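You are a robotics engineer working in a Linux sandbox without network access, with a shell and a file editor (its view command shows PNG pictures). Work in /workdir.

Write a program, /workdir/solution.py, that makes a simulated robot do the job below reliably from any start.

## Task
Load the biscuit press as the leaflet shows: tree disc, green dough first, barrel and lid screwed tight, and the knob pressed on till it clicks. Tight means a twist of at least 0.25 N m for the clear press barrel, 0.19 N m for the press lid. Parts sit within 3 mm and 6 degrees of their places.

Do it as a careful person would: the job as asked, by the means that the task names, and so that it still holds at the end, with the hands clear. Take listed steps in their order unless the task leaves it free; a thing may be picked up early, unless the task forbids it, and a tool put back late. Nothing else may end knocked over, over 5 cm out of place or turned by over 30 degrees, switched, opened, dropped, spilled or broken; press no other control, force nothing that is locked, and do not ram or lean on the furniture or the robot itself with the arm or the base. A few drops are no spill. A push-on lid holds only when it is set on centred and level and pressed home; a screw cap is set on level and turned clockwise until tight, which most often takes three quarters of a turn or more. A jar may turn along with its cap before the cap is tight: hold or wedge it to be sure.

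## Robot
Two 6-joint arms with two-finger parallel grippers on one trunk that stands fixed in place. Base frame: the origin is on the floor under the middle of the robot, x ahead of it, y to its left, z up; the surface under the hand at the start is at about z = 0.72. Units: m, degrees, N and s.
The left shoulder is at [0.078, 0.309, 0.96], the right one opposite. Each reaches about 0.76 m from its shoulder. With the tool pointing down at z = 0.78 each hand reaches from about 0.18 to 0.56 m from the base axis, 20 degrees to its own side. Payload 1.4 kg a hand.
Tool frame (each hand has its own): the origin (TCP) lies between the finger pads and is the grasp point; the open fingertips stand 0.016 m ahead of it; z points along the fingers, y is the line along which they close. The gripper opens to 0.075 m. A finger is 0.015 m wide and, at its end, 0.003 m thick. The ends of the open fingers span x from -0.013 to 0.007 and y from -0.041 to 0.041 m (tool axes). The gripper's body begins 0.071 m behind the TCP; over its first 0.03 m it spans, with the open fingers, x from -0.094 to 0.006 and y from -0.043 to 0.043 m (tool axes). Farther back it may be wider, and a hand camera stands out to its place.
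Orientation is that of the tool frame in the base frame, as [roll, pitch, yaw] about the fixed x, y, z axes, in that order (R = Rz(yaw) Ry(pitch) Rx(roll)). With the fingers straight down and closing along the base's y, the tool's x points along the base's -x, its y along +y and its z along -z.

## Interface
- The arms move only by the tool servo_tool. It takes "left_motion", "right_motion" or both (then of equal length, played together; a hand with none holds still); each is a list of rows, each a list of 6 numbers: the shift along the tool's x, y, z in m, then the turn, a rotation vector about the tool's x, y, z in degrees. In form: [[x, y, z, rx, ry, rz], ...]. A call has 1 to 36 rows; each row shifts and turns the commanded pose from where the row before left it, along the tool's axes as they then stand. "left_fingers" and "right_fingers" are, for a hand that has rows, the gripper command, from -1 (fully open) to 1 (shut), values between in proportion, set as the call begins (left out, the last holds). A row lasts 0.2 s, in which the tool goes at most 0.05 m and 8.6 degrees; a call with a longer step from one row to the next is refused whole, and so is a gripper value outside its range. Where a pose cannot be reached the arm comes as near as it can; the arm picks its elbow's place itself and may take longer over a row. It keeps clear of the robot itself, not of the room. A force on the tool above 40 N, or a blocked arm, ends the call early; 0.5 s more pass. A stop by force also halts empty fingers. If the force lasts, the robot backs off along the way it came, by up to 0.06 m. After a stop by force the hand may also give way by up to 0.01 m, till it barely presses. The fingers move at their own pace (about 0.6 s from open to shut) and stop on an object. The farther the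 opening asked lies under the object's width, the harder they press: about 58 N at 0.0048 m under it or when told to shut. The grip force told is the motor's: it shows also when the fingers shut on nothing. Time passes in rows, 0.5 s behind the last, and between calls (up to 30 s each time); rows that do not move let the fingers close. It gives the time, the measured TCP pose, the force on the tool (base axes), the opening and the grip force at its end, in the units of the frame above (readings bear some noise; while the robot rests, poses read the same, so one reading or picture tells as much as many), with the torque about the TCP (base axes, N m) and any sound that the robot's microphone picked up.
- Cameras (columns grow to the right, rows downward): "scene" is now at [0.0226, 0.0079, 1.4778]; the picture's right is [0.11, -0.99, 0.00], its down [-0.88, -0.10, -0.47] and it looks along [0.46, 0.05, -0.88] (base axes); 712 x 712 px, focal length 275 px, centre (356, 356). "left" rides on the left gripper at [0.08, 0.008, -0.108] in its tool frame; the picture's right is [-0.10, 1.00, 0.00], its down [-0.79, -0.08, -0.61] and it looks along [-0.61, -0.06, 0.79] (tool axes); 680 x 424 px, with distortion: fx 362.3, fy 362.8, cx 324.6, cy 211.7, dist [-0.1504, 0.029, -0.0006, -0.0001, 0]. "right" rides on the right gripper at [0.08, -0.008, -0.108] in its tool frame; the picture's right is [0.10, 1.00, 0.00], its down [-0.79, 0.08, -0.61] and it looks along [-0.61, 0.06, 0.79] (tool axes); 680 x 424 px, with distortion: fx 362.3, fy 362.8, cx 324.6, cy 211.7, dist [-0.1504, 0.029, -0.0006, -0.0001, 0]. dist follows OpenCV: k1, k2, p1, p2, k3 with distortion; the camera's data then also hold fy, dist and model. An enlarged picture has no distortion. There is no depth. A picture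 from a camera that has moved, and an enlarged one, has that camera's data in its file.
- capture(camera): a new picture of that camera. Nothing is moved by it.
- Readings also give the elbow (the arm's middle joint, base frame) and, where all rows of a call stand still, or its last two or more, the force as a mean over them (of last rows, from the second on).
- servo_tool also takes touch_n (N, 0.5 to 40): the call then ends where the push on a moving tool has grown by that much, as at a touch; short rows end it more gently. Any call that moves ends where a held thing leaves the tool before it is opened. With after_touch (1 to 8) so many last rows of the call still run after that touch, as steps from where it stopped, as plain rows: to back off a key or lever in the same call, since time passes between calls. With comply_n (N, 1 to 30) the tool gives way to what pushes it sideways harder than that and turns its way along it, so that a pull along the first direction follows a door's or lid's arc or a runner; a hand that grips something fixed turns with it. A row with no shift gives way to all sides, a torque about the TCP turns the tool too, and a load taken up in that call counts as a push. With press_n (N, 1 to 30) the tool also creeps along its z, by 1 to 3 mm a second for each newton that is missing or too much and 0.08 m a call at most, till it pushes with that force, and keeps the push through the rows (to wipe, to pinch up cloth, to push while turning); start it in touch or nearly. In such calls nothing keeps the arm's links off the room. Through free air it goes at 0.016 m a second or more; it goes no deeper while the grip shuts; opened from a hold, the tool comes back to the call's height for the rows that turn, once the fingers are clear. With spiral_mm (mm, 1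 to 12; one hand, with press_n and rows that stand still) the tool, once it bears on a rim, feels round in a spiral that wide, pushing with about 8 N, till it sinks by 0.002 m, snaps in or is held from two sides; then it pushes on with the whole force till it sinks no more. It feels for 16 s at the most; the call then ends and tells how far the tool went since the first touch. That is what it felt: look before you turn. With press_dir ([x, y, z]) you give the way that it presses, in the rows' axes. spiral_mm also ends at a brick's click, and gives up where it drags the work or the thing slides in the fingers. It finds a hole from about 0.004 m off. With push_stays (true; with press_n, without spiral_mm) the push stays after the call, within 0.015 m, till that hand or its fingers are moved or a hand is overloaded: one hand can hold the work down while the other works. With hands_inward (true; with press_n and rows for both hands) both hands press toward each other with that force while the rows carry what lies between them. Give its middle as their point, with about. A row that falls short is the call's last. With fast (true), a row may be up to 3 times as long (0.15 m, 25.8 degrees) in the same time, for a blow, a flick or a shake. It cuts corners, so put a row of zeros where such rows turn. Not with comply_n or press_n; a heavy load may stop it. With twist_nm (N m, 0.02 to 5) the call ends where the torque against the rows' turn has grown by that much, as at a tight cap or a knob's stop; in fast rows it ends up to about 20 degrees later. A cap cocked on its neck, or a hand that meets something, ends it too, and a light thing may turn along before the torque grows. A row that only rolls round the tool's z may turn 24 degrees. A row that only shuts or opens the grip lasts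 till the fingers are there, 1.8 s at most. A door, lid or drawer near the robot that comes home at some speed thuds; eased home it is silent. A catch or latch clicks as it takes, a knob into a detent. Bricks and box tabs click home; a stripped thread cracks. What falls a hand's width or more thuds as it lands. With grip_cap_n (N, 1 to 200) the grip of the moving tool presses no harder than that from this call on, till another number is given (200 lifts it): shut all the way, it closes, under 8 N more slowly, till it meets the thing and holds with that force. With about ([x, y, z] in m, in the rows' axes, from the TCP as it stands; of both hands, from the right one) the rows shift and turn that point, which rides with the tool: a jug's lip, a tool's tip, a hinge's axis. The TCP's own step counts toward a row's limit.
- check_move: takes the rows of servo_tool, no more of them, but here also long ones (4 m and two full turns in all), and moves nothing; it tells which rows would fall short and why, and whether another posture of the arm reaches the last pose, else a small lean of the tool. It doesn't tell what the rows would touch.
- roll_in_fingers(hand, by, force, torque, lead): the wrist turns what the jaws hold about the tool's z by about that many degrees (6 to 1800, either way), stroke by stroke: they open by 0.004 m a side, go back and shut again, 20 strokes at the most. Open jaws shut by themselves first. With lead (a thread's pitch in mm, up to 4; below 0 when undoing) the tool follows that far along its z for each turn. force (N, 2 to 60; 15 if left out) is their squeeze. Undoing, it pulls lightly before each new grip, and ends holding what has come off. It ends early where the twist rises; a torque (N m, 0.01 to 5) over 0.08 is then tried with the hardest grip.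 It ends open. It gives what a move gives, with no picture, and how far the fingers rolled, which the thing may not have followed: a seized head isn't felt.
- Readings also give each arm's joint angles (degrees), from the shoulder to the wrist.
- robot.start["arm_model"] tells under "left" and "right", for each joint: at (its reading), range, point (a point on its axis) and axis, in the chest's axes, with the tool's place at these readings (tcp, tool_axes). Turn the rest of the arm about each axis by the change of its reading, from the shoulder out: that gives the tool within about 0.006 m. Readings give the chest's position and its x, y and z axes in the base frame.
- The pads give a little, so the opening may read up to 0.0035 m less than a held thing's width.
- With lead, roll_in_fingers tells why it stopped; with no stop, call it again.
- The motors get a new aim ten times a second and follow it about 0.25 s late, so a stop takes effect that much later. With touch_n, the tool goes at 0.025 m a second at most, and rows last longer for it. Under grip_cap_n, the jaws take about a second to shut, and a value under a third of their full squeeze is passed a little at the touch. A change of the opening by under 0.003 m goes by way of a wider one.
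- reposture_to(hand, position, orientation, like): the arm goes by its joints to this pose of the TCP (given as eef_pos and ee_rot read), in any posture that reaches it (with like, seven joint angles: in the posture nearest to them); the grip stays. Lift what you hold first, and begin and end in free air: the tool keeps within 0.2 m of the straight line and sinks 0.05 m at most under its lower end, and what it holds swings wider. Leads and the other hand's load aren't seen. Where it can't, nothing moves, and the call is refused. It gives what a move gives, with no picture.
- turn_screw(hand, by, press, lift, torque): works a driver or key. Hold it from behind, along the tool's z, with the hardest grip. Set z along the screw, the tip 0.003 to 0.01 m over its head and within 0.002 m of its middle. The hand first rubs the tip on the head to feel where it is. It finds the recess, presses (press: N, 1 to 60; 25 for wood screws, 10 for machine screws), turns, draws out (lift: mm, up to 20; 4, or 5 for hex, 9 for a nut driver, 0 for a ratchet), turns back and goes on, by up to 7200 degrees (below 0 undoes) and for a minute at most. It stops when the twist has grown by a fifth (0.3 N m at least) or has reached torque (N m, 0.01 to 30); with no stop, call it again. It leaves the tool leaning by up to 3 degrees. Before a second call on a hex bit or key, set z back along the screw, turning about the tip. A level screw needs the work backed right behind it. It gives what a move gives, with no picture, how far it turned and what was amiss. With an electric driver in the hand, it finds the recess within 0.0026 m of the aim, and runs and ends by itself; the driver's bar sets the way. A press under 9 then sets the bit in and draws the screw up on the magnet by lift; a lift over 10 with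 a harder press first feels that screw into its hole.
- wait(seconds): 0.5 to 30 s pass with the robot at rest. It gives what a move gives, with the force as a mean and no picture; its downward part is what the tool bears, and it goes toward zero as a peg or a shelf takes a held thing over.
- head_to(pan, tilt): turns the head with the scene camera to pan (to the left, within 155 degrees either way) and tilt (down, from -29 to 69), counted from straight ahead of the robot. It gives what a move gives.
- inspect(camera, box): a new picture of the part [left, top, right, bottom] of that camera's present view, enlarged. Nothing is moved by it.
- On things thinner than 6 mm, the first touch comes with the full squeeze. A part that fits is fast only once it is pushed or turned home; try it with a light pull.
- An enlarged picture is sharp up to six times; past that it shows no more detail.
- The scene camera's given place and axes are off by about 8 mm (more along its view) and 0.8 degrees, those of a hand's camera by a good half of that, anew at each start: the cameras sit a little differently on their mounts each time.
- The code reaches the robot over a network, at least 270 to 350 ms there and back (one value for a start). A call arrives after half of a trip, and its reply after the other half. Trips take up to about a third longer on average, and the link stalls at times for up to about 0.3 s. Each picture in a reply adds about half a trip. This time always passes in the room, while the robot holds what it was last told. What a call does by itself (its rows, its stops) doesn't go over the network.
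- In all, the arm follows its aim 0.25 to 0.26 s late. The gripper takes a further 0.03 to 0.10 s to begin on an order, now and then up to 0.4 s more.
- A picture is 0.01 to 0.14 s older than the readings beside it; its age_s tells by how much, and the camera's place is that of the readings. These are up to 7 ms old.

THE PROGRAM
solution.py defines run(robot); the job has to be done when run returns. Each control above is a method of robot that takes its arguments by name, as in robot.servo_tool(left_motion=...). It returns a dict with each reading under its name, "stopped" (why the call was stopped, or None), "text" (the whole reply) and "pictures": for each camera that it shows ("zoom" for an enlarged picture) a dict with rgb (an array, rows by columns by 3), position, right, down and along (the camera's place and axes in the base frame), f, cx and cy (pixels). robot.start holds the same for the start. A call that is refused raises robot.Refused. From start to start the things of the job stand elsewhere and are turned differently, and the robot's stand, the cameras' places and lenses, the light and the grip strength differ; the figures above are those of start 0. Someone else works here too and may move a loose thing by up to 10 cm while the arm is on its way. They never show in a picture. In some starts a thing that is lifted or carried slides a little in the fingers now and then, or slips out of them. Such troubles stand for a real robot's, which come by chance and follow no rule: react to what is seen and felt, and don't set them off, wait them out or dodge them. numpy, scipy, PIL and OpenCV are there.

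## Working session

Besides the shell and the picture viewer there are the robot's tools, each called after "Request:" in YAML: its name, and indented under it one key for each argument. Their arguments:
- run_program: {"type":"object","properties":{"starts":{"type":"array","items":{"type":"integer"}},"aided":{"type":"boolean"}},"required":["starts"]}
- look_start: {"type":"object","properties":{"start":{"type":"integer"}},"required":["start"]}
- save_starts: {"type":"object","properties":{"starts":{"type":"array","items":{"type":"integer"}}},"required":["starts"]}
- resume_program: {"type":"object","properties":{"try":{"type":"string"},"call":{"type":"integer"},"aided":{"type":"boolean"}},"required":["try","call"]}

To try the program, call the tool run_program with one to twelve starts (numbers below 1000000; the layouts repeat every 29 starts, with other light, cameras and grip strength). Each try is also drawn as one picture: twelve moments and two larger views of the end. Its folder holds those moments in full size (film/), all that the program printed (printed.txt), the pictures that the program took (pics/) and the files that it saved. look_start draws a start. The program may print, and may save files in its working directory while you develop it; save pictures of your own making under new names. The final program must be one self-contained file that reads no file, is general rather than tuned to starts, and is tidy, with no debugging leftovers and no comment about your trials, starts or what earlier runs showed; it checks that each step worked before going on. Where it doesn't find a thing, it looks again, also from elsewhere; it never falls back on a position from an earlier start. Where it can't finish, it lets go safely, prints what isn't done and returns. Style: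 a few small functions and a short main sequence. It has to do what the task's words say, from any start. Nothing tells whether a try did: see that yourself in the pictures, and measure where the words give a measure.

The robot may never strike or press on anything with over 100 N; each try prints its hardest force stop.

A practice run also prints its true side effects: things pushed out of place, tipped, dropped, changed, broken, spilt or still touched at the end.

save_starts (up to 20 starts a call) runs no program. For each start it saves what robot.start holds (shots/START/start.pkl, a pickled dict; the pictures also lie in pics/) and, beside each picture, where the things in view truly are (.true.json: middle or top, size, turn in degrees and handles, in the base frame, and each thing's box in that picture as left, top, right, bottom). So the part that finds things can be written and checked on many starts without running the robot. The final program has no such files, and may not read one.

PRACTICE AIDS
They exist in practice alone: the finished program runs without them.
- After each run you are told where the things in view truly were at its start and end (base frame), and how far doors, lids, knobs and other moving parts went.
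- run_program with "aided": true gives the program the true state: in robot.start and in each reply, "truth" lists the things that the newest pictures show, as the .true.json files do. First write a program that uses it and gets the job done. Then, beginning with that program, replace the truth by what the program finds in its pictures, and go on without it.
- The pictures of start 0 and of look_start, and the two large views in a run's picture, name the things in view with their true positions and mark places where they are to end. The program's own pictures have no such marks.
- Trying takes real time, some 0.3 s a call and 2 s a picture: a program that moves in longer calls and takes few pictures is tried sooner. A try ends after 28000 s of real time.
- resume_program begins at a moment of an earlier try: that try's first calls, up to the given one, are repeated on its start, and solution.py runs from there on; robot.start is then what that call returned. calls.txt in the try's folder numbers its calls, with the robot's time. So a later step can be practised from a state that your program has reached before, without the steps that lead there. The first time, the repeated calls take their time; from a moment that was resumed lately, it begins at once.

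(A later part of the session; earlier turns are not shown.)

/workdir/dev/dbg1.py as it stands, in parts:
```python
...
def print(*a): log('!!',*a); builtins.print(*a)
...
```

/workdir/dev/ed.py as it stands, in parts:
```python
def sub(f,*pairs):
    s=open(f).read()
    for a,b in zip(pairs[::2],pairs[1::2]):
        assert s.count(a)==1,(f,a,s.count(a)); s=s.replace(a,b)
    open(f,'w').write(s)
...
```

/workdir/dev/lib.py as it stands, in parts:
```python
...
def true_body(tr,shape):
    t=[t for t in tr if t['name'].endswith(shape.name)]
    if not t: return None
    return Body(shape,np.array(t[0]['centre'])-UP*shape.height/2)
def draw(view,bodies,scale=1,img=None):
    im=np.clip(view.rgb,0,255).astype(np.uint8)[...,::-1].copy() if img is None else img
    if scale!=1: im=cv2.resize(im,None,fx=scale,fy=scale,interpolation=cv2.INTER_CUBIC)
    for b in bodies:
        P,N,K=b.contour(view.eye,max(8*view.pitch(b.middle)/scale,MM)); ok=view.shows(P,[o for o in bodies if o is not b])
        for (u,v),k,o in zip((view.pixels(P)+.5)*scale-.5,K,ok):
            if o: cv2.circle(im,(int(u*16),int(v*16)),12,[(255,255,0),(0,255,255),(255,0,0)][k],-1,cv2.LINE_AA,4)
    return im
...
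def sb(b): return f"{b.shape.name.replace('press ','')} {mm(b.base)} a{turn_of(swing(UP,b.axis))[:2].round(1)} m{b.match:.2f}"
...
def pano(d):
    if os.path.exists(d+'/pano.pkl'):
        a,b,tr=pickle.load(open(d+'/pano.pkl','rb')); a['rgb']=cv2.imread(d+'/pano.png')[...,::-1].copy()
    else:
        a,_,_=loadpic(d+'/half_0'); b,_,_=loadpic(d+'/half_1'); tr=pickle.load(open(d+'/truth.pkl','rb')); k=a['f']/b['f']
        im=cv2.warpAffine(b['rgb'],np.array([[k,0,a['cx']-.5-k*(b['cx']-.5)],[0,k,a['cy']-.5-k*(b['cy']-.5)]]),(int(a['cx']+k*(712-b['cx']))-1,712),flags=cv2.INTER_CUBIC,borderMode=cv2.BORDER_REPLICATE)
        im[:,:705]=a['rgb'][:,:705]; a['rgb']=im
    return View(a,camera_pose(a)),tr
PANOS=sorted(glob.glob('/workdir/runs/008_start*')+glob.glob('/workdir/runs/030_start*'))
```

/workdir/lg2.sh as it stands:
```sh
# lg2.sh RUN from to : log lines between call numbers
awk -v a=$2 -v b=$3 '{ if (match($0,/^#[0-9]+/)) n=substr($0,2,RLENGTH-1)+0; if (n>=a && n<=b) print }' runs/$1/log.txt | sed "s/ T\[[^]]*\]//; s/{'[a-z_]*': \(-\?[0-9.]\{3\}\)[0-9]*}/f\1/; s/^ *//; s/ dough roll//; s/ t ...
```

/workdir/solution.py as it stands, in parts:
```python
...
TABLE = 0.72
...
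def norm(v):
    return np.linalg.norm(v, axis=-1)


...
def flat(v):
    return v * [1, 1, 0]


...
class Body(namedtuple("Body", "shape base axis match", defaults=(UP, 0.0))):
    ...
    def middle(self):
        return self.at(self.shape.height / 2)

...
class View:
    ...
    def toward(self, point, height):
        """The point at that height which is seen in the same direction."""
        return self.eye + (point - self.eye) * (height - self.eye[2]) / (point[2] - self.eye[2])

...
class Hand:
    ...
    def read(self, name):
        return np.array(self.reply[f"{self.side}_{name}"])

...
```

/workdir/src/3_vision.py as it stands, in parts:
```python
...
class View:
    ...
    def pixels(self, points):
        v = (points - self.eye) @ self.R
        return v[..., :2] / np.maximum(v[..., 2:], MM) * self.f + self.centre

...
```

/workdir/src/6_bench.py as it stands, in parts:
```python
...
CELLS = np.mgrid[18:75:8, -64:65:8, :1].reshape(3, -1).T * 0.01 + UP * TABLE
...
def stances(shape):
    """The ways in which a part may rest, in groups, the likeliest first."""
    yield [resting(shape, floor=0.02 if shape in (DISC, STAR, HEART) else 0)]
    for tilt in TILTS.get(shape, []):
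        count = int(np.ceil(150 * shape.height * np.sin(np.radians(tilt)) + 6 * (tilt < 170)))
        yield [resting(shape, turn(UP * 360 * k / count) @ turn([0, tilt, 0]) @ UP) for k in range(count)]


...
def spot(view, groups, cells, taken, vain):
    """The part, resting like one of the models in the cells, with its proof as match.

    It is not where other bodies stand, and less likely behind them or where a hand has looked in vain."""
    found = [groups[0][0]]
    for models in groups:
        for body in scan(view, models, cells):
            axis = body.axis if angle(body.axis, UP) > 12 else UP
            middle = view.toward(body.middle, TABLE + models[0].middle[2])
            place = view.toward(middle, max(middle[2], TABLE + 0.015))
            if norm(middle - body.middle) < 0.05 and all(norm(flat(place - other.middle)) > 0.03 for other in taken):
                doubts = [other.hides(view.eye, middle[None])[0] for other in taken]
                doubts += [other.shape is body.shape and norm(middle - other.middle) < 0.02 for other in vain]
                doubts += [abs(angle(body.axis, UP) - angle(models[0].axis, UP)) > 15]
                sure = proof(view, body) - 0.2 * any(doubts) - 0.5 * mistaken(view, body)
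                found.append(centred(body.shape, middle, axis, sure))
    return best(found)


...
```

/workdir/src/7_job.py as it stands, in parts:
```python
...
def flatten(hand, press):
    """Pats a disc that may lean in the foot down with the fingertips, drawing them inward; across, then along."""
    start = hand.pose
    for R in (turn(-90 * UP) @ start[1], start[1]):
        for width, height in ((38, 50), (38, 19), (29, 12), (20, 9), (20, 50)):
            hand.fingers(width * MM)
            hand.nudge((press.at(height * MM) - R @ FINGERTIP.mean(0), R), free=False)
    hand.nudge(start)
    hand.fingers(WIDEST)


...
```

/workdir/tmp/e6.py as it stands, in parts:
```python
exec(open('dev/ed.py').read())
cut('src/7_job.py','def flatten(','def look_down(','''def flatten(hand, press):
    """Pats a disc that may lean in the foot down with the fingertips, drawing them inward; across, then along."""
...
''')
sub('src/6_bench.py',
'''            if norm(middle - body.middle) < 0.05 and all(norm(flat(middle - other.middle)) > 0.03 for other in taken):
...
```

```bash
cd /workdir && awk '/== flatten/{n++} n==1' runs/048_start101/log.txt | sed "s/ T\[[^]]*\]//; s/{.*}//" | grep -v "^ *drift" | head -52 | cut -c1-130; echo;  awk '/== flatten/{n++} n==1' runs/048_start102/log.txt | head -5 | cut -c1-250
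```

```text
== flatten 
#69 t106.5 l [310.8 -0. 819.6] F[0 0 0] w37.5 g0  
#71 t110.4 l [309.5 3.5 788.1] F[-2 1 0] w37.5 g0 
#72 t111.6 l [309.4 3.4 788.1] F[-1 2 1] w37.5 g0  
#74 t114.0 l [310. 2.4 768.4] F[0 1 7] w37.5 g0 |tree [311, 6, 743] y-63.0 t34
#75 t115.3 l [312.5 2.1 766.6] F[-1 1 5] w28.6 g0  |tree [311, 6, 743] y-63.0 t33
#77 t117.2 l [314.2 -2.3 763.5] F[1 0 6] w28.6 g0 |tree [311, 6, 743] y-64.0 t32
#78 t118.5 l [315.7 -3.3 761.3] F[0 0 5] w20.4 g0  
#80 t120.4 l [315.8 -3. 760.5] F[-1 -1 7] w20.4 g0 |tree [311, 6, 743] y-65.0 t31
#81 t121.4 l [315.9 -3.1 760.4] F[-2 0 7] w20.4 g0  |tree [311, 6, 743] y-66.0 t30
#83 t123.9 l [311. 3.3 785.3] F[0 0 -1] w20.4 g0 |foot [312, 2, 733] y144.0 t0
#84 t125.2 l [310.6 2.6 785.3] F[-1 -1 0] w38.6 g0  
#86 t129.1 l [313.1 2.3 789.3] F[-1 -1 -1] w38.6 g0 
#87 t130.2 l [313.2 2.3 789.4] F[1 -1 -1] w38.6 g0  
#89 t132.7 l [311.3 -0.1 768.2] F[0 3 7] w38.6 g0 |tree [311, 5, 743] y-67.0 t22
#90 t133.9 l [311.9 -1.1 766.3] F[-2 1 5] w28.6 g0  |foot [312, 1, 733] y144.0 t0
#92 t135.8 l [313.1 -0. 765.2] F[-1 2 11] w28.6 g0 
#93 t136.9 l [313.2 -0.8 763.8] F[0 2 8] w19.6 g0  
#95 t138.7 l [312.9 -1.1 763.4] F[0 1 10] w19.6 g0 
#96 t139.9 l [312.9 -1.1 763.4] F[0 2 10] w19.6 g0  
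#98 t142.2 l [310.3 2.2 786.9] F[0 -1 0] w19.6 g0 |foot [312, 2, 733] y144.0 t0
#100 t144.7 l [308.9 0.8 818.4] F[1 0 -2] w19.6 g0 
#101 t146.2 l [310.1 0.7 818.7] F[0 1 -1] w74.8 g0  
   see@102 press [316.6 4.5 720.5] a[-0.1 0.] m0.92 d [-1.2 -1.1 0.3]
   see@102 tree disc [323.7 12.6 713.7] a[0.9 3.4] m0.94 d [7.1 8.1 -20.3]
!! the tree disc is not seen in its place
#104 t152.4 l [314.6 499.9 965.6] F[0 0 -1] w74.8 g0  
   view1@110
   view2@113
#115 t168.1 l [299.7 193.1 981.1] F[2 0 0] w74.8 g0 
#118 t173.0 l [310.3 499.9 971.6] F[0 0 0] w74.8 g0  
   view3@118
#120 t178.1 l [446.5 345. 980.6] F[-3 -1 -1] w74.8 g0 
#123 t183.4 l [314.4 502.1 968.3] F[3 1 0] w74.8 g0  
   view4@123
#125 t188.1 r [304.2 -199. 979.2] F[1 -1 0] w75.0 g0 
#128 t193.1 r [305.7 -508.3 970.4] F[-2 2 -2] w75.0 g0  
   view5@128
   survey@128 barrel172 green138 cream140 plunger145 lid145 knob140 star150 heart148 foot121 tree129
   GRIP r 15 s44
== fetch tree disc
#130 t199.3 r [290.2 -46.1 871.7] F[0 -1 2] w75.0 g0  
   see@131 tree disc [310.1 -20.3 731.6] a[13.8 7.7] m0.78 d [10.6 0.7 -8.4]
   see@131 tree disc [310.1 -20.3 731.6] a[14.5 8.] m0.78 d [-0. -0.1 -0.]
   GRIP r 15 s32
#133 t203.1 r [311.7 -24.3 815.6] F[0 1 2] w75.0 g0 
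#135 t205.2 r [309.8 -26. 767.3] F[0 0 1] w75.0 g0 
   see@136 tree disc [316.5 -2.9 729.8] a[13.9 6.5] m0.67 d [6.4 17.4 -1.7]
#138 t208.5 r [318.3 -5.6 766.3] F[-2 -1 0] w75.0 g0 
#140 t210.8 r [317.7 -6.8 743.6] F[0 0 2] w75.0 g0 
#141 t212.7 r [323.8 -2.6 748.2] F[0 -1 5] w54.3 g55  |foot [313, 6, 736] y140.0 t5 |tree [314, 9, 746] y-75.0 t29
!! the fingers missed the tree disc

== flatten 
#64 t100.6 l [385.5 -87.8 823.9] F[1 -1 0] T[-0.01, -0.02, -0.05] w38.0 g0 {'left_fingers': -0.01333333333333342} 
!! a pose is out of reach
#66 t106.2 l [317. 516.1 966.7] F[2 2 0] T[-0.06, 0.03, 0.03] w74.9 g0 {'left_fingers': -1.0} 
   view1@72
```

```bash
cd /workdir && cat > tmp/e7.py <<'E'
exec(open('dev/ed.py').read())
sub('src/7_job.py','((38, 50), (38, 19), (29, 12), (20, 9), (20, 50))','((38, 50), (38, 17), (29, 6), (20, -4), (20, 50))')
sub('src/6_bench.py',
'''            place = view.toward(middle, max(middle[2], TABLE + 0.015))
            if norm(middle - body.middle) < 0.05 and all(norm(flat(place - other.middle)) > 0.03 for other in taken):
''','''            place = view.toward(middle, max(middle[2], TABLE + 0.015))
            apart = [norm(flat(place - other.middle)) / (body.shape.radius + other.shape.radius) for other in taken]
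            if norm(middle - body.middle) < 0.05 and min(apart, default=1) > 0.8:
''')
E
python3 tmp/e7.py; python3 dev/t22.py 0 | tail -12 & python3 dev/t22.py 1 | tail -12; wait; sh mk.sh; echo "LIMIT=2600" >> solution.py
```

```text
1  foo144 tre141 sta149 hea140 bar157 gre129 cre151 lid142 kno144 plu152 8.5 1.2
13  foo139 tre134 sta151 hea146 bar173 gre117t14 cre140 lid140 kno143 plu150 7.5 1.5
15  foo151 tre128 sta149 hea144 bar148 gre143 cre139 lid144 kno138 plu158 8.8 1.3
17  foo145 tre139 sta150 hea148 bar160 gre134 cre149 lid144 kno142 plu134 8.7 1.3
6  foo145 tre130 sta149 hea148 bar144 gre134 cre149 lid136 kno134 plu146 6.7 1.3
9  foo146 tre134 sta150 hea143 bar149 gre125 cre108 lid141 kno141 plu153 6.7 1.2
32  foo134 tre130 sta150 hea140 bar149 gre138 cre143 lid145 kno143 plu150 8.5 1.1
37  foo152 tre117 sta151 hea148 bar158 gre130 cre147 lid143 kno141 plu162 8.8 1.7
40  foo139 tre140 sta151 hea149 bar161 gre138 cre138!! lid133 kno145 plu154 8.0 1.0
45  foo144 tre125 sta150 hea144 bar145 gre136 cre148 lid144 kno142 plu159 7.5 1.0
0  foo131 tre128 sta151 hea147 bar136 gre114t21 cre147 lid143 kno136 plu158 7.1 1.1
12  foo148 tre124 sta150 hea138 bar163 gre137 cre156 lid144 kno140 plu150 7.5 1.1
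14  foo146 tre136 sta150 hea145 bar170 gre135 cre150 lid144 kno140 plu155 7.4 1.2
16  foo142 tre133 sta150 hea143 bar138 gre127 cre155 lid144 kno139 plu153 8.9 1.4
4  foo148 tre124 sta151 hea144 bar146 gre129 cre150 lid142 kno142 plu160 8.5 1.8
7  foo146 tre121 sta149 hea146 bar173 gre120 cre134 lid144 kno128 plu147 6.2 1.5
31  foo147 tre106 sta148 hea142 bar142 gre121 cre138 lid143 kno136 plu142 7.6 1.2
34  foo145 tre134 sta151 hea143 bar148 gre131 cre149 lid145 kno142 plu164 9.3 2.0
39  foo156 tre122 sta150 hea142 bar155 gre121 cre129 lid143 kno141 plu157 8.0 1.0
44  foo144 tre122 sta142 hea139 bar150 gre120 cre144 lid144 kno138 plu157 8.1 1.0
47  foo142 tre132 sta150 hea149 bar153 gre142 cre145 lid145 kno141 plu161 6.9 1.0
```

```bash
cd /workdir && cat dev/t22.py; cat > dev/t45.py <<'E'
exec(open('/workdir/dev/lib.py').read())
d=[p for p in PANOS if p.endswith('start40')][0]; v,tr=pano(d)
b=spot(v,[next(stances(CREAM_ROLL))],CELLS,[],[]); t=true_body(tr,CREAM_ROLL); print(sb(b),sb(t))
im=draw(v,[b]); u=v.pixels(b.middle).astype(int); cv2.imwrite('tmp/m.png',cv2.resize(im[max(u[1]-90,0):u[1]+90,max(u[0]-150,0):u[0]+150],None,fx=2,fy=2))
E
python3 dev/t45.py; grep -h "survey" runs/04[2678]*/log.txt | grep -o "[a-z]*[0-9]*!!\[[^]]*\]" | awk -F'!!' '{n=$1; gsub(/[0-9]/,"",n); print n}' | sort | uniq -c; grep -l "cream[0-9]*!!" runs/04[2678]*/log.txt
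```

```text
# first surveys on all panoramas: proofs and errors
exec(open('/workdir/dev/t4.py').read().split("if __name__")[0])
Bench.park=lambda *a:None
for d in PANOS[int(sys.argv[1])::2]:
    k=int(d.split('start')[1])%29; v,tr=pano(d)
    if 'pano' in str(os.listdir(d)): v.rgb[:,712:]*=np.median(v.rgb[:,708:712].mean(1)/v.rgb[:,712:716].mean(1),0)
    b=Bench(FR(k)); b.views=lambda:[v]; t0=time.time(); b.survey(FOOT); t1=time.time(); P=dict(b.parts); b.survey(FOOT); o=''
    E={s:p.middle-true_body(tr,s).middle for s,p in P.items() if true_body(tr,s)}; m=np.median(list(E.values()),0)
    for n,s in NAMES.items(): o+=f' {n[:3]}'+(f'{P[s].match*100:.0f}'+(f'/{b.parts[s].match*100:.0f}' if b.parts[s].match<P[s].match-.1 else '')+('!!' if s in E and norm(E[s]-m)>.013 else '')+(f't{angle(P[s].axis,UP):.0f}' if P[s].axis[2]<.99 else '') if s in P else '--')
    print(d.split('start')[1],o,round(t1-t0,1),round(time.time()-t1,1))
cream dough roll [593.3 280.3 720. ] a[0. 0.] m1.38 cream dough roll [576.  271.  728.1] a[0. 0.] m0.00
      1 cream
      5 tree
runs/046_start62/log.txt
```

View /workdir/tmp/m.png

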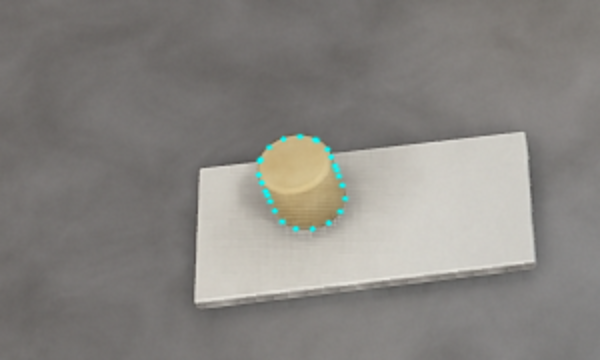

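Request:
run_program:
  starts: [119,120,123,128,131,132,133,134,118,125,121,62]
  aided: true

```text
start 119: the program ran to its end; ended at 726 s after 509 calls; force stops 0; side effects: none; picture: runs/049_start119/film.png
truly, at the start (base frame, m): biscuit press foot middle [0.343, 0.131, 0.733], turned -151.0 degrees; tree disc middle [0.316, 0.344, 0.741], turned -119.0 degrees; green dough roll middle [0.484, 0.151, 0.737], turned 41.0 degrees; cream dough roll middle [0.493, 0.088, 0.737], turned -12.0 degrees; press plunger middle [0.628, 0.193, 0.767], turned 85.0 degrees; clear press barrel middle [0.524, 0.025, 0.769], turned -89.0 degrees; press lid middle [0.581, -0.196, 0.728], turned 151.0 degrees; plunger knob middle [0.451, -0.123, 0.733], turned 80.0 degrees; star disc middle [0.277, 0.274, 0.741], turned -119.0 degrees; disc holder middle [0.316, 0.344, 0.73], turned -29.0 degrees; heart disc middle [0.354, 0.415, 0.741], turned -119.0 degrees; dough board middle [0.51, 0.31, 0.724], turned 0.0 degrees
truly, at the end (base frame, m): biscuit press foot middle [0.337, 0.008, 0.733], turned 95.0 degrees; tree disc middle [0.337, 0.008, 0.735], turned 54.0 degrees; green dough roll middle [0.336, 0.006, 0.754], turned -138.0 degrees; cream dough roll middle [0.337, 0.008, 0.788], turned -105.0 degrees; press plunger middle [0.337, 0.008, 0.852], turned -31.0 degrees; clear press barrel middle [0.337, 0.008, 0.786], turned -14.0 degrees; press lid middle [0.337, 0.008, 0.834], turned -26.0 degrees; plunger knob middle [0.337, 0.008, 0.899], turned 131.0 degrees; heart disc middle [0.354, 0.415, 0.741], turned -119.0 degrees; disc holder middle [0.316, 0.344, 0.73], turned -29.0 degrees; star disc middle [0.277, 0.274, 0.741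], turned -119.0 degrees; dough board middle [0.51, 0.31, 0.724], turned 0.0 degrees; icing pen pack middle [0.4, -0.84, 0.75], turned -95.0 degrees; sprinkle tin middle [0.31, -0.88, 0.753], turned -90.0 degrees; ginger star pack middle [0.495, -0.845, 0.753], turned -86.0 degrees
done

start 120: the program ran to its end; ended at 760 s after 550 calls; force stops 0; side effects: none; picture: runs/049_start120/film.png
truly, at the start (base frame, m): biscuit press foot middle [0.48, -0.143, 0.733], turned -148.0 degrees; tree disc middle [0.66, 0.073, 0.741], turned -135.0 degrees; green dough roll middle [0.594, -0.075, 0.737], turned 109.0 degrees; cream dough roll middle [0.519, 0.049, 0.737], turned 55.0 degrees; press plunger middle [0.499, -0.264, 0.767], turned 116.0 degrees; clear press barrel middle [0.405, -0.027, 0.769], turned -84.0 degrees; press lid middle [0.463, -0.432, 0.728], turned 17.0 degrees; plunger knob middle [0.308, -0.101, 0.733], turned -43.0 degrees
truly, at the end (base frame, m): biscuit press foot middle [0.347, 0.097, 0.733], turned 93.0 degrees; tree disc middle [0.347, 0.097, 0.735], turned 57.0 degrees; green dough roll middle [0.345, 0.097, 0.754], turned 107.0 degrees; cream dough roll middle [0.346, 0.096, 0.788], turned 5.0 degrees; press plunger middle [0.347, 0.097, 0.852], turned 113.0 degrees; clear press barrel middle [0.347, 0.097, 0.786], turned -60.0 degrees; press lid middle [0.347, 0.097, 0.834], turned -144.0 degrees; plunger knob middle [0.347, 0.097, 0.899], turned -48.0 degrees
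done

start 123: the program ran to its end; ended at 741 s after 541 calls; force stops 0; side effects: none; picture: runs/049_start123/film.png
truly, at the start (base frame, m): biscuit press foot middle [0.508, -0.095, 0.733], turned -117.0 degrees; tree disc middle [0.388, 0.111, 0.741], turned -110.0 degrees; green dough roll middle [0.5, -0.206, 0.737], turned 25.0 degrees; cream dough roll middle [0.613, -0.107, 0.737], turned 169.0 degrees; press plunger middle [0.5, -0.295, 0.767], turned 157.0 degrees; clear press barrel middle [0.62, -0.47, 0.769], turned -100.0 degrees; press lid middle [0.384, -0.059, 0.728], turned -173.0 degrees; plunger knob middle [0.392, -0.437, 0.733], turned -161.0 degrees; heart disc middle [0.415, 0.186, 0.741], turned -110.0 degrees; disc holder middle [0.388, 0.111, 0.73], turned -20.0 degrees; star disc middle [0.361, 0.035, 0.741], turned -110.0 degrees; dough board middle [0.56, 0.11, 0.724], turned 0.0 degrees
truly, at the end (base frame, m): biscuit press foot middle [0.361, -0.193, 0.733], turned 130.0 degrees; tree disc middle [0.362, -0.192, 0.735], turned 114.0 degrees; green dough roll middle [0.36, -0.191, 0.754], turned -50.0 degrees; cream dough roll middle [0.361, -0.191, 0.788], turned 152.0 degrees; press plunger middle [0.362, -0.193, 0.852], turned 143.0 degrees; clear press barrel middle [0.361, -0.193, 0.786], turned 7.0 degrees; press lid middle [0.361, -0.193, 0.834], turned -24.0 degrees; plunger knob middle [0.362, -0.193, 0.899], turned -89.0 degrees; heart disc middle [0.415, 0.186, 0.741], turned -110.0 degrees
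done

start 128: the program ran to its end; ended at 873 s after 590 calls; force stops 0; side effects: none; picture: runs/049_start128/film.png
truly, at the start (base frame, m): biscuit press foot middle [0.519, -0.124, 0.733], turned -9.0 degrees; tree disc middle [0.417, 0.333, 0.741], turned -84.0 degrees; green dough roll middle [0.617, 0.285, 0.745], turned -98.0 degrees; cream dough roll middle [0.218, 0.162, 0.737], turned -164.0 degrees; press plunger middle [0.317, 0.193, 0.767], turned 40.0 degrees; clear press barrel middle [0.467, -0.246, 0.769], turned 32.0 degrees; press lid middle [0.523, 0.035, 0.728], turned 111.0 degrees; plunger knob middle [0.369, 0.104, 0.733], turned 15.0 degrees; star disc middle [0.425, 0.253, 0.741], turned -84.0 degrees; disc holder middle [0.417, 0.333, 0.73], turned 6.0 degrees; heart disc middle [0.409, 0.412, 0.741], turned -84.0 degrees; dough board middle [0.602, 0.285, 0.724], turned -21.0 degrees
truly, at the end (base frame, m): biscuit press foot middle [0.371, -0.051, 0.733], turned -43.0 degrees; tree disc middle [0.371, -0.05, 0.735], turned -110.0 degrees; green dough roll middle [0.371, -0.05, 0.754], turned -127.0 degrees; cream dough roll middle [0.218, 0.162, 0.737], turned -164.0 degrees; press plunger middle [0.317, 0.193, 0.767], turned 40.0 degrees; clear press barrel middle [0.371, -0.051, 0.786], turned -169.0 degrees; press lid middle [0.523, 0.035, 0.728], turned 111.0 degrees; plunger knob middle [0.369, 0.104, 0.733], turned 15.0 degrees; heart disc middle [0.408, 0.412, 0.741], turned -84.0 degrees; disc holder middle [0.416, 0.333, 0.73], turned 6.0 degrees; star disc middle [0.424, 0.253, 0.741], turned -84.0 degrees; icing pen pack middle [0.4, -0.84, 0.75], turned -95.0 degrees; dough board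 middle [0.602, 0.285, 0.724], turned -21.0 degrees; sprinkle tin middle [0.31, -0.88, 0.753], turned -90.0 degrees; ginger star pack middle [0.495, -0.845, 0.753], turned -86.0 degrees
the press foot is not seen where it should be
the right arm was stopped
the fingers missed the cream dough roll
a pose is out of reach
a pose is out of reach
the fingers missed the cream dough roll
a pose is out of reach
the fingers missed the cream dough roll
the fingers missed the cream dough roll
the fingers missed the cream dough roll
the fingers missed the cream dough roll
a pose is out of reach
a pose is out of reach
the fingers missed the cream dough roll
not done: load cream dough roll, load press plunger, load press lid, tighten press lid, load plunger knob

start 131: the program ran to its end; ended at 964 s after 677 calls; force stops 0; side effects: none; picture: runs/049_start131/film.png
truly, at the start (base frame, m): biscuit press foot middle [0.48, 0.144, 0.733], turned -148.0 degrees; tree disc middle [0.278, 0.161, 0.741], turned -61.0 degrees; green dough roll middle [0.412, 0.215, 0.737], turned -75.0 degrees; cream dough roll middle [0.213, 0.34, 0.737], turned 154.0 degrees; press plunger middle [0.607, -0.042, 0.767], turned -93.0 degrees; clear press barrel middle [0.426, 0.071, 0.769], turned 51.0 degrees; press lid middle [0.53, 0.265, 0.728], turned -113.0 degrees; plunger knob middle [0.598, 0.184, 0.733], turned -36.0 degrees; heart disc middle [0.24, 0.231, 0.741], turned -61.0 degrees; disc holder middle [0.278, 0.161, 0.73], turned 29.0 degrees; star disc middle [0.317, 0.091, 0.741], turned -61.0 degrees; dough board middle [0.354, 0.368, 0.724], turned 45.0 degrees; leaflet middle [0.623, 0.506, 0.853], turned -47.0 degrees
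truly, at the end (base frame, m): biscuit press foot middle [0.379, -0.073, 0.733], turned 48.0 degrees; tree disc middle [0.379, -0.072, 0.735], turned -142.0 degrees; green dough roll middle [0.38, -0.073, 0.754], turned -162.0 degrees; cream dough roll middle [0.378, -0.073, 0.788], turned 146.0 degrees; press plunger middle [0.38, -0.073, 0.852], turned -155.0 degrees; clear press barrel middle [0.379, -0.073, 0.786], turned 98.0 degrees; press lid middle [0.379, -0.073, 0.834], turned -40.0 degrees; plunger knob middle [0.38, -0.073, 0.899], turned -89.0 degrees; dough board middle [0.354, 0.368, 0.724], turned 45.0 degrees; leaflet middle [0.623, 0.506, 0.853], turned -47.0 degrees; heart disc middle [0.24, 0.231, 0.741], turned -61.0 degrees; disc holder middle [0.278, 0.161, 0.73], turned 29.0 degrees
the right arm was stopped
done

start 132: the program ran to its end; ended at 914 s after 563 calls; force stops 0; side effects: none; picture: runs/049_start132/film.png
truly, at the start (base frame, m): biscuit press foot middle [0.403, 0.056, 0.733], turned -32.0 degrees; tree disc middle [0.42, 0.419, 0.741], turned -92.0 degrees; green dough roll middle [0.52, 0.229, 0.737], turned 67.0 degrees; cream dough roll middle [0.212, 0.32, 0.737], turned -97.0 degrees; press plunger middle [0.504, -0.046, 0.767], turned 88.0 degrees; clear press barrel middle [0.336, 0.208, 0.769], turned -102.0 degrees; press lid middle [0.583, 0.131, 0.728], turned 134.0 degrees; plunger knob middle [0.439, 0.149, 0.733], turned -179.0 degrees; star disc middle [0.417, 0.339, 0.741], turned -92.0 degrees; disc holder middle [0.42, 0.419, 0.73], turned -2.0 degrees; dough board middle [0.51, 0.41, 0.724], turned 0.0 degrees; heart disc middle [0.423, 0.499, 0.741], turned -92.0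 degrees
truly, at the end (base frame, m): biscuit press foot middle [0.32, 0.01, 0.733], turned -162.0 degrees; tree disc middle [0.321, 0.01, 0.735], turned 33.0 degrees; green dough roll middle [0.321, 0.011, 0.754], turned -34.0 degrees; cream dough roll middle [0.322, 0.008, 0.788], turned -135.0 degrees; press plunger middle [0.321, 0.009, 0.852], turned 121.0 degrees; clear press barrel middle [0.32, 0.01, 0.786], turned 58.0 degrees; press lid middle [0.321, 0.009, 0.833], turned 16.0 degrees; plunger knob middle [0.321, 0.009, 0.899], turned 130.0 degrees; heart disc middle [0.423, 0.499, 0.741], turned -92.0 degrees; disc holder middle [0.42, 0.419, 0.73], turned -2.0 degrees; star disc middle [0.417, 0.339, 0.741], turned -92.0 degrees; dough board middle [0.51, 0.41, 0.724], turned 0.0 degrees; icing pen pack middle [0.4, -0.74, 0.75], turned -95.0 degrees; sprinkle tin middle [0.31, -0.78, 0.753], turned -90.0 degrees; ginger star pack middle [0.495, -0.745, 0.753], turned -86.0 degrees; red pizza box inner wall middle [0.41, -0.856, 0.741], turned to -0.0 degrees (shut 90.0, open 0.0)
truly, parts that move: red pizza box inner wall turns from 90 (shut) to 0 (open) degrees: -0 at the start, -0 to -0 on the way, -0 at the end
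the left arm was stopped
the green dough roll is not where it was
done

start 133: the program ran to its end; ended at 799 s after 490 calls; force stops 0; side effects: none; picture: runs/049_start133/film.png
truly, at the start (base frame, m): biscuit press foot middle [0.339, -0.074, 0.733], turned 114.0 degrees; tree disc middle [0.362, 0.112, 0.741], turned -88.0 degrees; green dough roll middle [0.591, 0.33, 0.737], turned -99.0 degrees; cream dough roll middle [0.544, 0.235, 0.745], turned 83.0 degrees; press plunger middle [0.609, -0.127, 0.767], turned -174.0 degrees; clear press barrel middle [0.53, -0.107, 0.769], turned 108.0 degrees; press lid middle [0.486, -0.25, 0.728], turned -139.0 degrees; plunger knob middle [0.469, 0.024, 0.733], turned 121.0 degrees; star disc middle [0.366, 0.032, 0.741], turned -88.0 degrees; disc holder middle [0.362, 0.112, 0.73], turned 2.0 degrees; heart disc middle [0.359, 0.192, 0.741], turned -88.0 degrees; dough board middle [0.534, 0.191, 0.724], turned 24.0 degrees
truly, at the end (base frame, m): biscuit press foot middle [0.326, -0.095, 0.733], turned 11.0 degrees; tree disc middle [0.326, -0.096, 0.735], turned 178.0 degrees; green dough roll middle [0.326, -0.094, 0.754], turned 131.0 degrees; cream dough roll middle [0.326, -0.095, 0.788], turned -36.0 degrees; press plunger middle [0.325, -0.095, 0.852], turned -169.0 degrees; clear press barrel middle [0.326, -0.095, 0.786], turned -157.0 degrees; press lid middle [0.326, -0.095, 0.834], turned 46.0 degrees; plunger knob middle [0.325, -0.095, 0.899], turned -169.0 degrees; heart disc middle [0.359, 0.192, 0.741], turned -88.0 degrees
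done

start 134: the program ran to its end; ended at 827 s after 561 calls; force stops 0; side effects: none; picture: runs/049_start134/film.png
truly, at the start (base frame, m): biscuit press foot middle [0.498, -0.321, 0.733], turned -38.0 degrees; tree disc middle [0.334, 0.107, 0.741], turned -121.0 degrees; green dough roll middle [0.324, 0.339, 0.737], turned 20.0 degrees; cream dough roll middle [0.51, 0.028, 0.737], turned 146.0 degrees; press plunger middle [0.454, -0.13, 0.767], turned 6.0 degrees; clear press barrel middle [0.622, -0.259, 0.769], turned -165.0 degrees; press lid middle [0.34, -0.126, 0.728], turned 52.0 degrees; plunger knob middle [0.557, -0.117, 0.733], turned 29.0 degrees; star disc middle [0.293, 0.039, 0.741], turned -121.0 degrees; disc holder middle [0.334, 0.107, 0.73], turned -31.0 degrees; heart disc middle [0.376, 0.176, 0.741], turned -121.0 degrees; dough board middle [0.51, 0.21, 0.724], turned 0.0 degrees
truly, at the end (base frame, m): biscuit press foot middle [0.372, -0.054, 0.733], turned -71.0 degrees; tree disc middle [0.373, -0.053, 0.735], turned -139.0 degrees; green dough roll middle [0.373, -0.054, 0.754], turned -117.0 degrees; cream dough roll middle [0.374, -0.053, 0.788], turned 79.0 degrees; press plunger middle [0.372, -0.053, 0.852], turned -41.0 degrees; clear press barrel middle [0.372, -0.054, 0.786], turned 6.0 degrees; press lid middle [0.372, -0.054, 0.834], turned 172.0 degrees; plunger knob middle [0.372, -0.053, 0.899], turned 68.0 degrees; heart disc middle [0.375, 0.176, 0.741], turned -121.0 degrees; dough board middle [0.51, 0.21, 0.724], turned 0.0 degrees
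the right arm was stopped
done

start 118: the program ran to its end; ended at 884 s after 608 calls; force stops 0; side effects: none; picture: runs/049_start118/film.png
truly, at the start (base frame, m): biscuit press foot middle [0.473, 0.039, 0.733], turned 33.0 degrees; tree disc middle [0.508, 0.219, 0.741], turned -89.0 degrees; green dough roll middle [0.385, 0.173, 0.737], turned 141.0 degrees; cream dough roll middle [0.703, -0.068, 0.737], turned 10.0 degrees; press plunger middle [0.57, -0.088, 0.767], turned -177.0 degrees; clear press barrel middle [0.702, 0.193, 0.769], turned 52.0 degrees; press lid middle [0.531, -0.163, 0.728], turned 143.0 degrees; plunger knob middle [0.625, -0.189, 0.733], turned -12.0 degrees; star disc middle [0.51, 0.139, 0.741], turned -89.0 degrees; heart disc middle [0.506, 0.299, 0.741], turned -89.0 degrees
truly, at the end (base frame, m): biscuit press foot middle [0.348, 0.009, 0.733], turned -88.0 degrees; tree disc middle [0.348, 0.01, 0.735], turned -173.0 degrees; green dough roll middle [0.348, 0.01, 0.754], turned 50.0 degrees; cream dough roll middle [0.346, 0.009, 0.788], turned 25.0 degrees; press plunger middle [0.348, 0.009, 0.852], turned 173.0 degrees; clear press barrel middle [0.348, 0.009, 0.786], turned 123.0 degrees; press lid middle [0.348, 0.009, 0.834], turned -50.0 degrees; plunger knob middle [0.348, 0.009, 0.899], turned 50.0 degrees; heart disc middle [0.505, 0.299, 0.741], turned -89.0 degrees; disc holder middle [0.507, 0.219, 0.73], turned 1.0 degrees
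done

start 125: the program ran to its end; ended at 737 s after 522 calls; force stops 0; side effects: none; picture: runs/049_start125/film.png
truly, at the start (base frame, m): biscuit press foot middle [0.534, -0.188, 0.733], turned 39.0 degrees; tree disc middle [0.458, 0.356, 0.741], turned -116.0 degrees; green dough roll middle [0.563, 0.013, 0.737], turned -44.0 degrees; cream dough roll middle [0.67, 0.127, 0.737], turned -10.0 degrees; press plunger middle [0.474, -0.012, 0.767], turned -88.0 degrees; clear press barrel middle [0.586, 0.144, 0.769], turned -141.0 degrees; press lid middle [0.468, 0.154, 0.728], turned 82.0 degrees; plunger knob middle [0.492, 0.079, 0.733], turned 152.0 degrees; star disc middle [0.423, 0.284, 0.741], turned -116.0 degrees; heart disc middle [0.493, 0.428, 0.741], turned -116.0 degrees; disc holder middle [0.458, 0.356, 0.73], turned -26.0 degrees
truly, at the end (base frame, m): biscuit press foot middle [0.325, -0.036, 0.733], turned -18.0 degrees; tree disc middle [0.325, -0.036, 0.735], turned 43.0 degrees; green dough roll middle [0.324, -0.037, 0.754], turned -47.0 degrees; cream dough roll middle [0.326, -0.036, 0.788], turned -104.0 degrees; press plunger middle [0.325, -0.036, 0.852], turned -121.0 degrees; clear press barrel middle [0.325, -0.036, 0.786], turned -82.0 degrees; press lid middle [0.325, -0.036, 0.834], turned -170.0 degrees; plunger knob middle [0.325, -0.036, 0.899], turned 112.0 degrees; heart disc middle [0.492, 0.428, 0.741], turned -116.0 degrees; disc holder middle [0.457, 0.356, 0.73], turned -26.0 degrees; star disc middle [0.422, 0.284, 0.741], turned -116.0 degrees; dough board middle [0.61, 0.31, 0.724], turned 0.0 degrees; icing pen pack middle [0.5, -0.84, 0.75], turned -95.0 degrees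; sprinkle tin middle [0.41, -0.88, 0.753], turned -90.0 degrees
the press foot has slipped
done

start 121: the program ran to its end; ended at 745 s after 506 calls; force stops 0; side effects: none; picture: runs/049_start121/film.png
truly, at the start (base frame, m): biscuit press foot middle [0.576, -0.007, 0.733], turned -17.0 degrees; tree disc middle [0.393, 0.197, 0.741], turned -88.0 degrees; green dough roll middle [0.328, 0.016, 0.737], turned 12.0 degrees; cream dough roll middle [0.449, 0.011, 0.737], turned -118.0 degrees; press plunger middle [0.446, -0.21, 0.767], turned -56.0 degrees; clear press barrel middle [0.343, -0.196, 0.769], turned 33.0 degrees; press lid middle [0.412, -0.376, 0.728], turned 42.0 degrees; plunger knob middle [0.547, -0.114, 0.733], turned 81.0 degrees; star disc middle [0.396, 0.117, 0.741], turned -88.0 degrees; disc holder middle [0.393, 0.197, 0.73], turned 2.0 degrees; heart disc middle [0.391, 0.277, 0.741], turned -88.0 degrees; dough board middle [0.51, 0.16, 0.724], turned 0.0 degrees
truly, at the end (base frame, m): biscuit press foot middle [0.376, -0.093, 0.733], turned -160.0 degrees; tree disc middle [0.377, -0.093, 0.735], turned 158.0 degrees; green dough roll middle [0.375, -0.093, 0.754], turned -51.0 degrees; cream dough roll middle [0.376, -0.095, 0.788], turned -147.0 degrees; press plunger middle [0.376, -0.093, 0.852], turned -88.0 degrees; clear press barrel middle [0.376, -0.093, 0.786], turned 110.0 degrees; press lid middle [0.376, -0.093, 0.834], turned -142.0 degrees; plunger knob middle [0.376, -0.093, 0.899], turned 100.0 degrees; heart disc middle [0.391, 0.277, 0.741], turned -88.0 degrees; disc holder middle [0.393, 0.197, 0.73], turned 2.0 degrees
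done

start 62: the program ran to its end; ended at 900 s after 577 calls; force stops 0; side effects: none; picture: runs/049_start62/film.png
truly, at the start (base frame, m): biscuit press foot middle [0.48, -0.143, 0.733], turned -148.0 degrees; tree disc middle [0.66, 0.073, 0.741], turned -135.0 degrees; green dough roll middle [0.594, -0.075, 0.737], turned 109.0 degrees; cream dough roll middle [0.519, 0.049, 0.737], turned 55.0 degrees; press plunger middle [0.499, -0.264, 0.767], turned 116.0 degrees; clear press barrel middle [0.405, -0.027, 0.769], turned -84.0 degrees; press lid middle [0.463, -0.432, 0.728], turned 17.0 degrees; plunger knob middle [0.308, -0.101, 0.733], turned -43.0 degrees
truly, at the end (base frame, m): biscuit press foot middle [0.373, 0.094, 0.733], turned 153.0 degrees; tree disc middle [0.373, 0.094, 0.735], turned 86.0 degrees; green dough roll middle [0.372, 0.094, 0.754], turned 98.0 degrees; cream dough roll middle [0.373, 0.096, 0.788], turned 30.0 degrees; press plunger middle [0.373, 0.094, 0.852], turned 113.0 degrees; clear press barrel middle [0.373, 0.094, 0.786], turned -1.0 degrees; press lid middle [0.373, 0.094, 0.834], turned -136.0 degrees; plunger knob middle [0.373, 0.094, 0.899], turned -43.0 degrees
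done
```

```bash
cd /workdir; cp -r src tmp/src_v6; python3 dev/sm.py 049 1500 | sed 's/stopped in row [0-9]* ([a-z]* hand): //; s/; the commanded.*>/>/; s/ z[0-9.]* z[0-9.]* z[0-9.]* z[0-9.]*/ /g' | cut -c1-700
```

```text
049_start62 | foo r15down | tre l45 x2 z12.9 | bar l15 x3 z20.9 | T  z16.3 [46 51] z16.3 | gre r30 x6 z16. | cre l15 x3 z50. | plu r25 x4 z85.1 | lid r25 x8 z109.5 | T  [29] z105.3 [48 50] z105.3 | kno r25 x3 z165.5(0.5,1.4,t0.7,m0.94) 
   !!@577 !! done real 1314 cpu 173
049_start118 | foo l15down | tre l15 x2 z13.4 | bar l50down | bar l15 x3 z21.1 | T  z16.6 [42 47] z16.3 | gre l15 x3 z16. | plu r25down | cre r50down | cre r15 x3 z50. | plu r15 x7 z85.3 | lid r15 x7 z109.6 | T  [27] z105.3 [50 44] z105.1 | kno r25 x6 z165.5(0.6,1.5,t0.6,m0.95) 
   !!@608 !! done real 1318 cpu 132
049_start119 | foo l15down | tre l15 x2 z13.4 | bar l25down | bar l15 x3 z20.9 | T  z16.5 [38 56] z16.3 | gre l10 x3 z16. | cre l15 x3 z50. | plu l30 x4 z84.8 | lid r20 x7 z109.6 | T  [35] z104.9 [39 38] z104.9 | kno r15 x4 z165.1 
   !!@509 !! done real 1086 cpu 90
049_start120 | foo r15down | tre l45 x2 z13.4(1.7,-1.8,t0.2,m1.0) | bar l15 x3 z20.9 | T  z16.4 [55 37] z16.3 [54 59] z16.3 | gre r30 x4 z16. | cre l20 x3 z50. | plu r20 x6 z85.3 | lid r20 x8 z109.9 | T  [37] z105.2 [57 58] z105.2 | kno l15 x4 z165.5 
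   !!@550 !! done real 1168 cpu 100
049_start121 | foo l30down | tre l25 x2 z13.2 | bar r15 x3 z21. | T  z16.3 [50 42] z16.2 | gre r15 x3 z16. | cre r10 x3 z50. | plu r15 x3 z84.9 | lid r15 x7 z109.5 | T  [34] z105.2 [54 48] z105.1 | kno r15 x3 z165.5 
   !!@506 !! done real 1109 cpu 107
049_start123 | foo r15down | tre r20 x2 z13.1 | bar r35down | bar r10 x3 z20.9 | T  z16.5 [56 69] z16.4 | gre r5 x3 z16. | cre r35 x3 z50. | plu r15 x3 z85.6 | lid r15 x7 z109.5 | T  [27] z105.4 [53 62] z105.2 | kno r15 x3 z165.4 
   !!@541 !! done real 1172 cpu 107
049_start125 | foo r15down 
   !!@26 !! the foot has slipped | tre l15 x4 z13.(0.6,-1.3,t0.4,m0.97) | bar l25down | bar l15 x3 z20.8 | T  z16.4 [46 55] z16.5 | gre r35 x3 z16. | cre l45 x3 z50. | plu r15 x3 z85.4 | lid l15 x7 z109.6 | T  [32] z105.3 [45 59] z105.3 | kno l15 x5 z165.4 
   !!@522 !! done real 1129 cpu 101
049_start128 | foo 
   !!@17 !! the foot is not seen where it should be | foo r15down <35:the held thing left the tool> 
   !!@35 !! the right arm was stopped | foo r45down | tre l15 x4 z13.4 | bar r15 x3 z20.9 | T  z16.3 [51 63] z16.2 | gre l25 x3 z16. | cre <303:short: row 3, 4, 5, 6 (row 3: the arm would meet the robot's body; short by> <304:short by 0.005 m and 0.0 degrees)> <306:short: row 3, 4, 5, 6, 7, 8, 9 (row 3: the arm would meet the robot's body;> <307:short by 0.004 m and 0.0 degrees)> <308:short: row 2, 3, 4, 5, 6, 7, 8, 9 (row 2: the arm would meet the robot's bo> <309:short by 0.007 m and 0.0 degrees)> <310:short: row 2, 3, 4, 5, 6, 7, 8, 9, 10, 11, 12, 13 (row 2: the arm would mee> <311:short by 0.004 m and 0.0 degrees)> <312:short: row 2, 3, 4, 5, 6, 7, 8, 9, 10, 11, 12, 13 (row 2: the arm wo
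   !!@322 !! the fingers missed the cream | cre <337:short: row 5, 6 (row 5: the a
049_start131 | foo l10down | tre l15 x4 z13. | bar l15 x4 z20.9 | T  z16.4 [54 53] z16.3 | gre l20 x6 z16. | cre l30down | cre r20 <317:the held thing left the tool> 
   !!@317 !! the right arm was stopped | cre l20 x3 z50. | plu r40down | plu r15 x6 z84.2 | lid l25 x14 z109.5 | T  [35] z105.3 [59 67] z105. | kno l25 x4 z165.4 
   !!@677 !! done real 1348 cpu 91
049_start132 | foo l15down | tre l15 x2 z13.3 | bar l15 <80:the held thing left the tool> 
   !!@80 !! the left arm was stopped | bar l60down | bar l15 x3 z21.1 | T  z16.6 [40 29] z16.5 [56 64] z16.5 | gre 
   !!@280 !! the green is not where it was | gre l15 x4 z16. | cre l25down | cre l15 x4 z50. | plu r15 x4 z85.4 | lid l25 x7 z105. | T z105.4 z105.1 [33 33] z105. | kno l15 x3 z164.9 
   !!@563 !! done real 1293 cpu 204
049_start133 | tre l15 x2 z13.3 | bar r15 x3 z21.1 | T  z16.5 [55 54] z16.5 | gre l20 x3 z16. | cre l15 x4 z50. | plu r30 x6 z85. | lid r15 x7 z109.7 | T  [28] z105.5 [47 55] z105.4 | kno r15 x3 z165.4 
   !!@490 !! done real 1323 cpu 182
049_start134 | foo r10down | tre l15 x3 z13. | bar r30down | bar r15 <105:the held thing left the tool> 
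   !!@105 !! the right arm was stopped | bar r5 x6 z20.9 | T  z16.5 [54 40] z16.3 | gre l15 x3 z16. | cre l20 x4 z50. | plu r15 x3 z84.9 | lid r40 x7 z109.3 | T  [43] z105.2 [42 56] z105.2 | kno r15 x4 z165.5 
   !!@561 !! done real 1244 cpu 118
```

```bash
cd /workdir && sh lg2.sh 049_start128 292 306 260 | grep -v "^see\|drift"; sh lg2.sh 049_start128 322 520 200 | grep "GRIP\|== \|!!\|drift" | tr '\n' ';' | sed 's/the fingers missed the cream/MISS/g; s/== fetch cream;//g; s/offs[^;]*//g' | cut -c1-900; echo; echo; grep -n "pass_rim \[114.3 1. 4" runs/049_start132/log.txt; awk '/pass_rim \[114.3 1. 4/{on=1} on' runs/049_start132/log.txt | grep -v "see@\|drift" | sed "s/{.*}//" | cut -c1-190| head -32
```

```text
#292 l [335.3 528.9 967.7] F[2 1 1] w74.8 g0 f-1.0 
survey@295 cream154 plunger157 lid145 knob144 star150 heart141 foot143
GRIP l 35 s42
== fetch cream
#297 l [238.2 177. 866.8] F[0 0 0] w66.8 g0 f-0.7 
#299 l [237.7 175.5 809.8] F[1 1 1] w66.8 g0 
GRIP l 0 s43
#302 l [203.5 141.6 885.] F[2 -1 0] w66.8 g0 
#303 left hand would fall short: row 3, 4, 5, 6 (row 3: the arm would meet the robot's body; short by 0.005 m and 0.0 degrees; no clear posture reaches the last pose from here; it does with the tool turned
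#304 l [205.2 138.4 853.3] F[1 0 1] w66.8 g0 left hand out of reach, approached as far as the arm can: row 3 (row 3: the arm would meet the robot's body; short by 0.005 m and 0.0 degrees) 
#306 left hand would fall short: row 3, 4, 5, 6, 7, 8, 9 (row 3: the arm would meet the robot's body; short by 0.008 m and 0.0 degrees; no clear posture reaches the last pose from here; it does with the to
!! MISS;GRIP l 35 s41;drift [-41.5 -1.3 4.2] -> [-41.3 -1.1 3.9] ;GRIP l 35 s40;!! a pose is out of reach;GRIP l 0 s36;!! a pose is out of reach;GRIP l 35 s36;drift [-41.1 -1. 3.9] -> [-40.4 -0.7 3.5] ;GRIP l 0 s39;!! MISS;GRIP l 35 s36;drift [-40.2 -0.6 3.5] -> [-39.9 -0.5 3.4] ;GRIP l 35 s35;!! a pose is out of reach;GRIP l 0 s32;drift [-39.8 -0.4 3.4] -> [-35.6 0.7 4.8] ;GRIP l 0 s31;!! MISS;GRIP l 35 s31;drift [-35.7 0.9 4.8] -> [-40.6 0.4 3.1] ;GRIP l 0 s33;!! MISS;GRIP l 35 s31;drift [-40.4 0.5 3.1] -> [-39.2 -0. 3.3] ;GRIP l 35 s30;!! MISS;GRIP l 0 s27;drift [-39.1 0.1 3.3] -> [-34.9 1.6 4.7] ;GRIP l 0 s27;


494:== pass_rim [114.3 1. 4.]
== pass_rim [114.3 1. 4.]
#488 t808.4 l [315.4 -0.3 868.4] F[0 0 1] T[0.01, 0.02, 0.04] w55.0 g55 |lid [317, 8, 849] y74.0 t0
#489 t809.7 l [315.1 0.3 866.4] F[1 0 0] T[-0.01, 0.08, 0.0] w55.0 g55 |lid [316, 9, 847] y74.0 t0
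   OFF [-0.1 0.6 118.1] tilt 0.1
#492 t812.6 l [315. -1. 856.] F[0 0 1] T[0.0, 0.01, -0.03] w55.0 g55 |lid [317, 8, 837] y74.0 t0
   OFF [0.6 -0.1 108.] tilt 0.2
#494 t814.5 l [315. -1.3 856.4] F[-1 0 0] T[-0.03, 0.0, -0.01] w55.0 g55 
#495 t815.7 l [315.5 -2.3 856.7] F[1 0 0] T[0.0, -0.02, 0.02] w75.0 g0  |lid [317, 8, 833] y74.0 t0
   SEAT [0.5 0.1 105.] tilt 0.1 0.91
#498 t822.5 l [322. 518.9 964.4] F[-1 -1 -1] T[0.0, -0.06, -0.05] w75.0 g0  
   survey@501 knob142 star150 heart142 foot158
== tighten 
#503 t831.6 l [312.2 -4.3 959.3] F[-1 1 -1] T[-0.03, -0.01, -0.04] w75.0 g0 
#505 t833.4 l [314. -4.8 923.8] F[1 0 0] T[-0.02, 0.06, -0.01] w75.0 g0 
   SEAT [0.4 -0.5 105.4] tilt 1.4 0.76
#509 t839.8 l [311.9 -4.4 853.4] F[0 -1 2] T[0.06, 0.01, 0.0] w75.0 g0 
   SEAT [0.3 -0.5 105.1] tilt 0.4 0.8
#511 t841.9 l [312.1 -2.4 847.2] F[-1 1 0] T[-0.04, -0.01, -0.01] w75.0 g0 
#512 t843.2 l [314.1 -4.4 848.2] F[-3 2 0] T[-0.01, -0.01, 0.01] w75.0 g0 
#513 t845.0 l [314.7 -4.7 848.9] F[0 0 1] T[-0.04, -0.04, 0.0] w54.8 g55  |foot [317, 9, 733] y-154.0 t0 |green [317, 10, 754] y-26.0 t0 |barrel [317, 9, 786] y66.0 t180 |lid [317, 8, 834] y
#515 t847.2 l [312.5 -3.6 844.3] F[-1 1 22] T[-0.26, -0.22, 0.0] w54.8 g55 |lid [317, 8, 833] y74.0 t1
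#517 t849.3 l [316.2 -4.6 844.2] F[0 1 24] T[-0.28, -0.16, 0.33] w54.8 g55 |foot [320, 10, 733] y-161.0 t0 |tree [321, 10, 735] y34.0 t0 |green [321, 11, 754] y-33.0 t0 |cream [322, 8, 788] 
#519 t851.3 l [316.5 -4.8 843.5] F[0 2 24] T[-0.29, 0.09, 0.33] w54.8 g54 |foot [320, 10, 733] y-162.0 t0 |tree [321, 10, 735] y33.0 t0 |cream [322, 8, 788] y-135.0 t0 |barrel [320, 10, 786]
#521 t853.5 l [316.6 -4.2 847.6] F[-2 2 0] T[0.04, 0.0, 0.01] w54.8 g54 |green [321, 11, 754] y-34.0 t0 |lid [321, 9, 834] y16.0 t0
   FELT [33 33]
#522 t854.5 l [316.8 -4.1 847.6] F[-1 2 0] T[-0.02, -0.03, -0.04] w54.8 g55 
#523 t855.9 l [317.6 -4.7 849.1] F[-1 2 0] T[-0.02, 0.03, -0.01] w74.7 g0  |lid [321, 9, 833] y16.0 t0
#525 t857.9 l [317.2 -6.9 849.8] F[-2 3 0] T[-0.02, -0.02, -0.01] w74.7 g0 
#527 t861.9 l [316.1 -4.9 849.1] F[2 -2 0] T[0.0, -0.01, -0.01] w74.7 g0 
   SEAT [0.5 -0.6 105.] tilt 0.7 0.84
#530 t868.8 l [318.7 518.4 964.3] F[2 2 1] T[0.04, 0.01, 0.04] w74.7 g0  
   survey@533 knob142 star150 heart142 foot158
```

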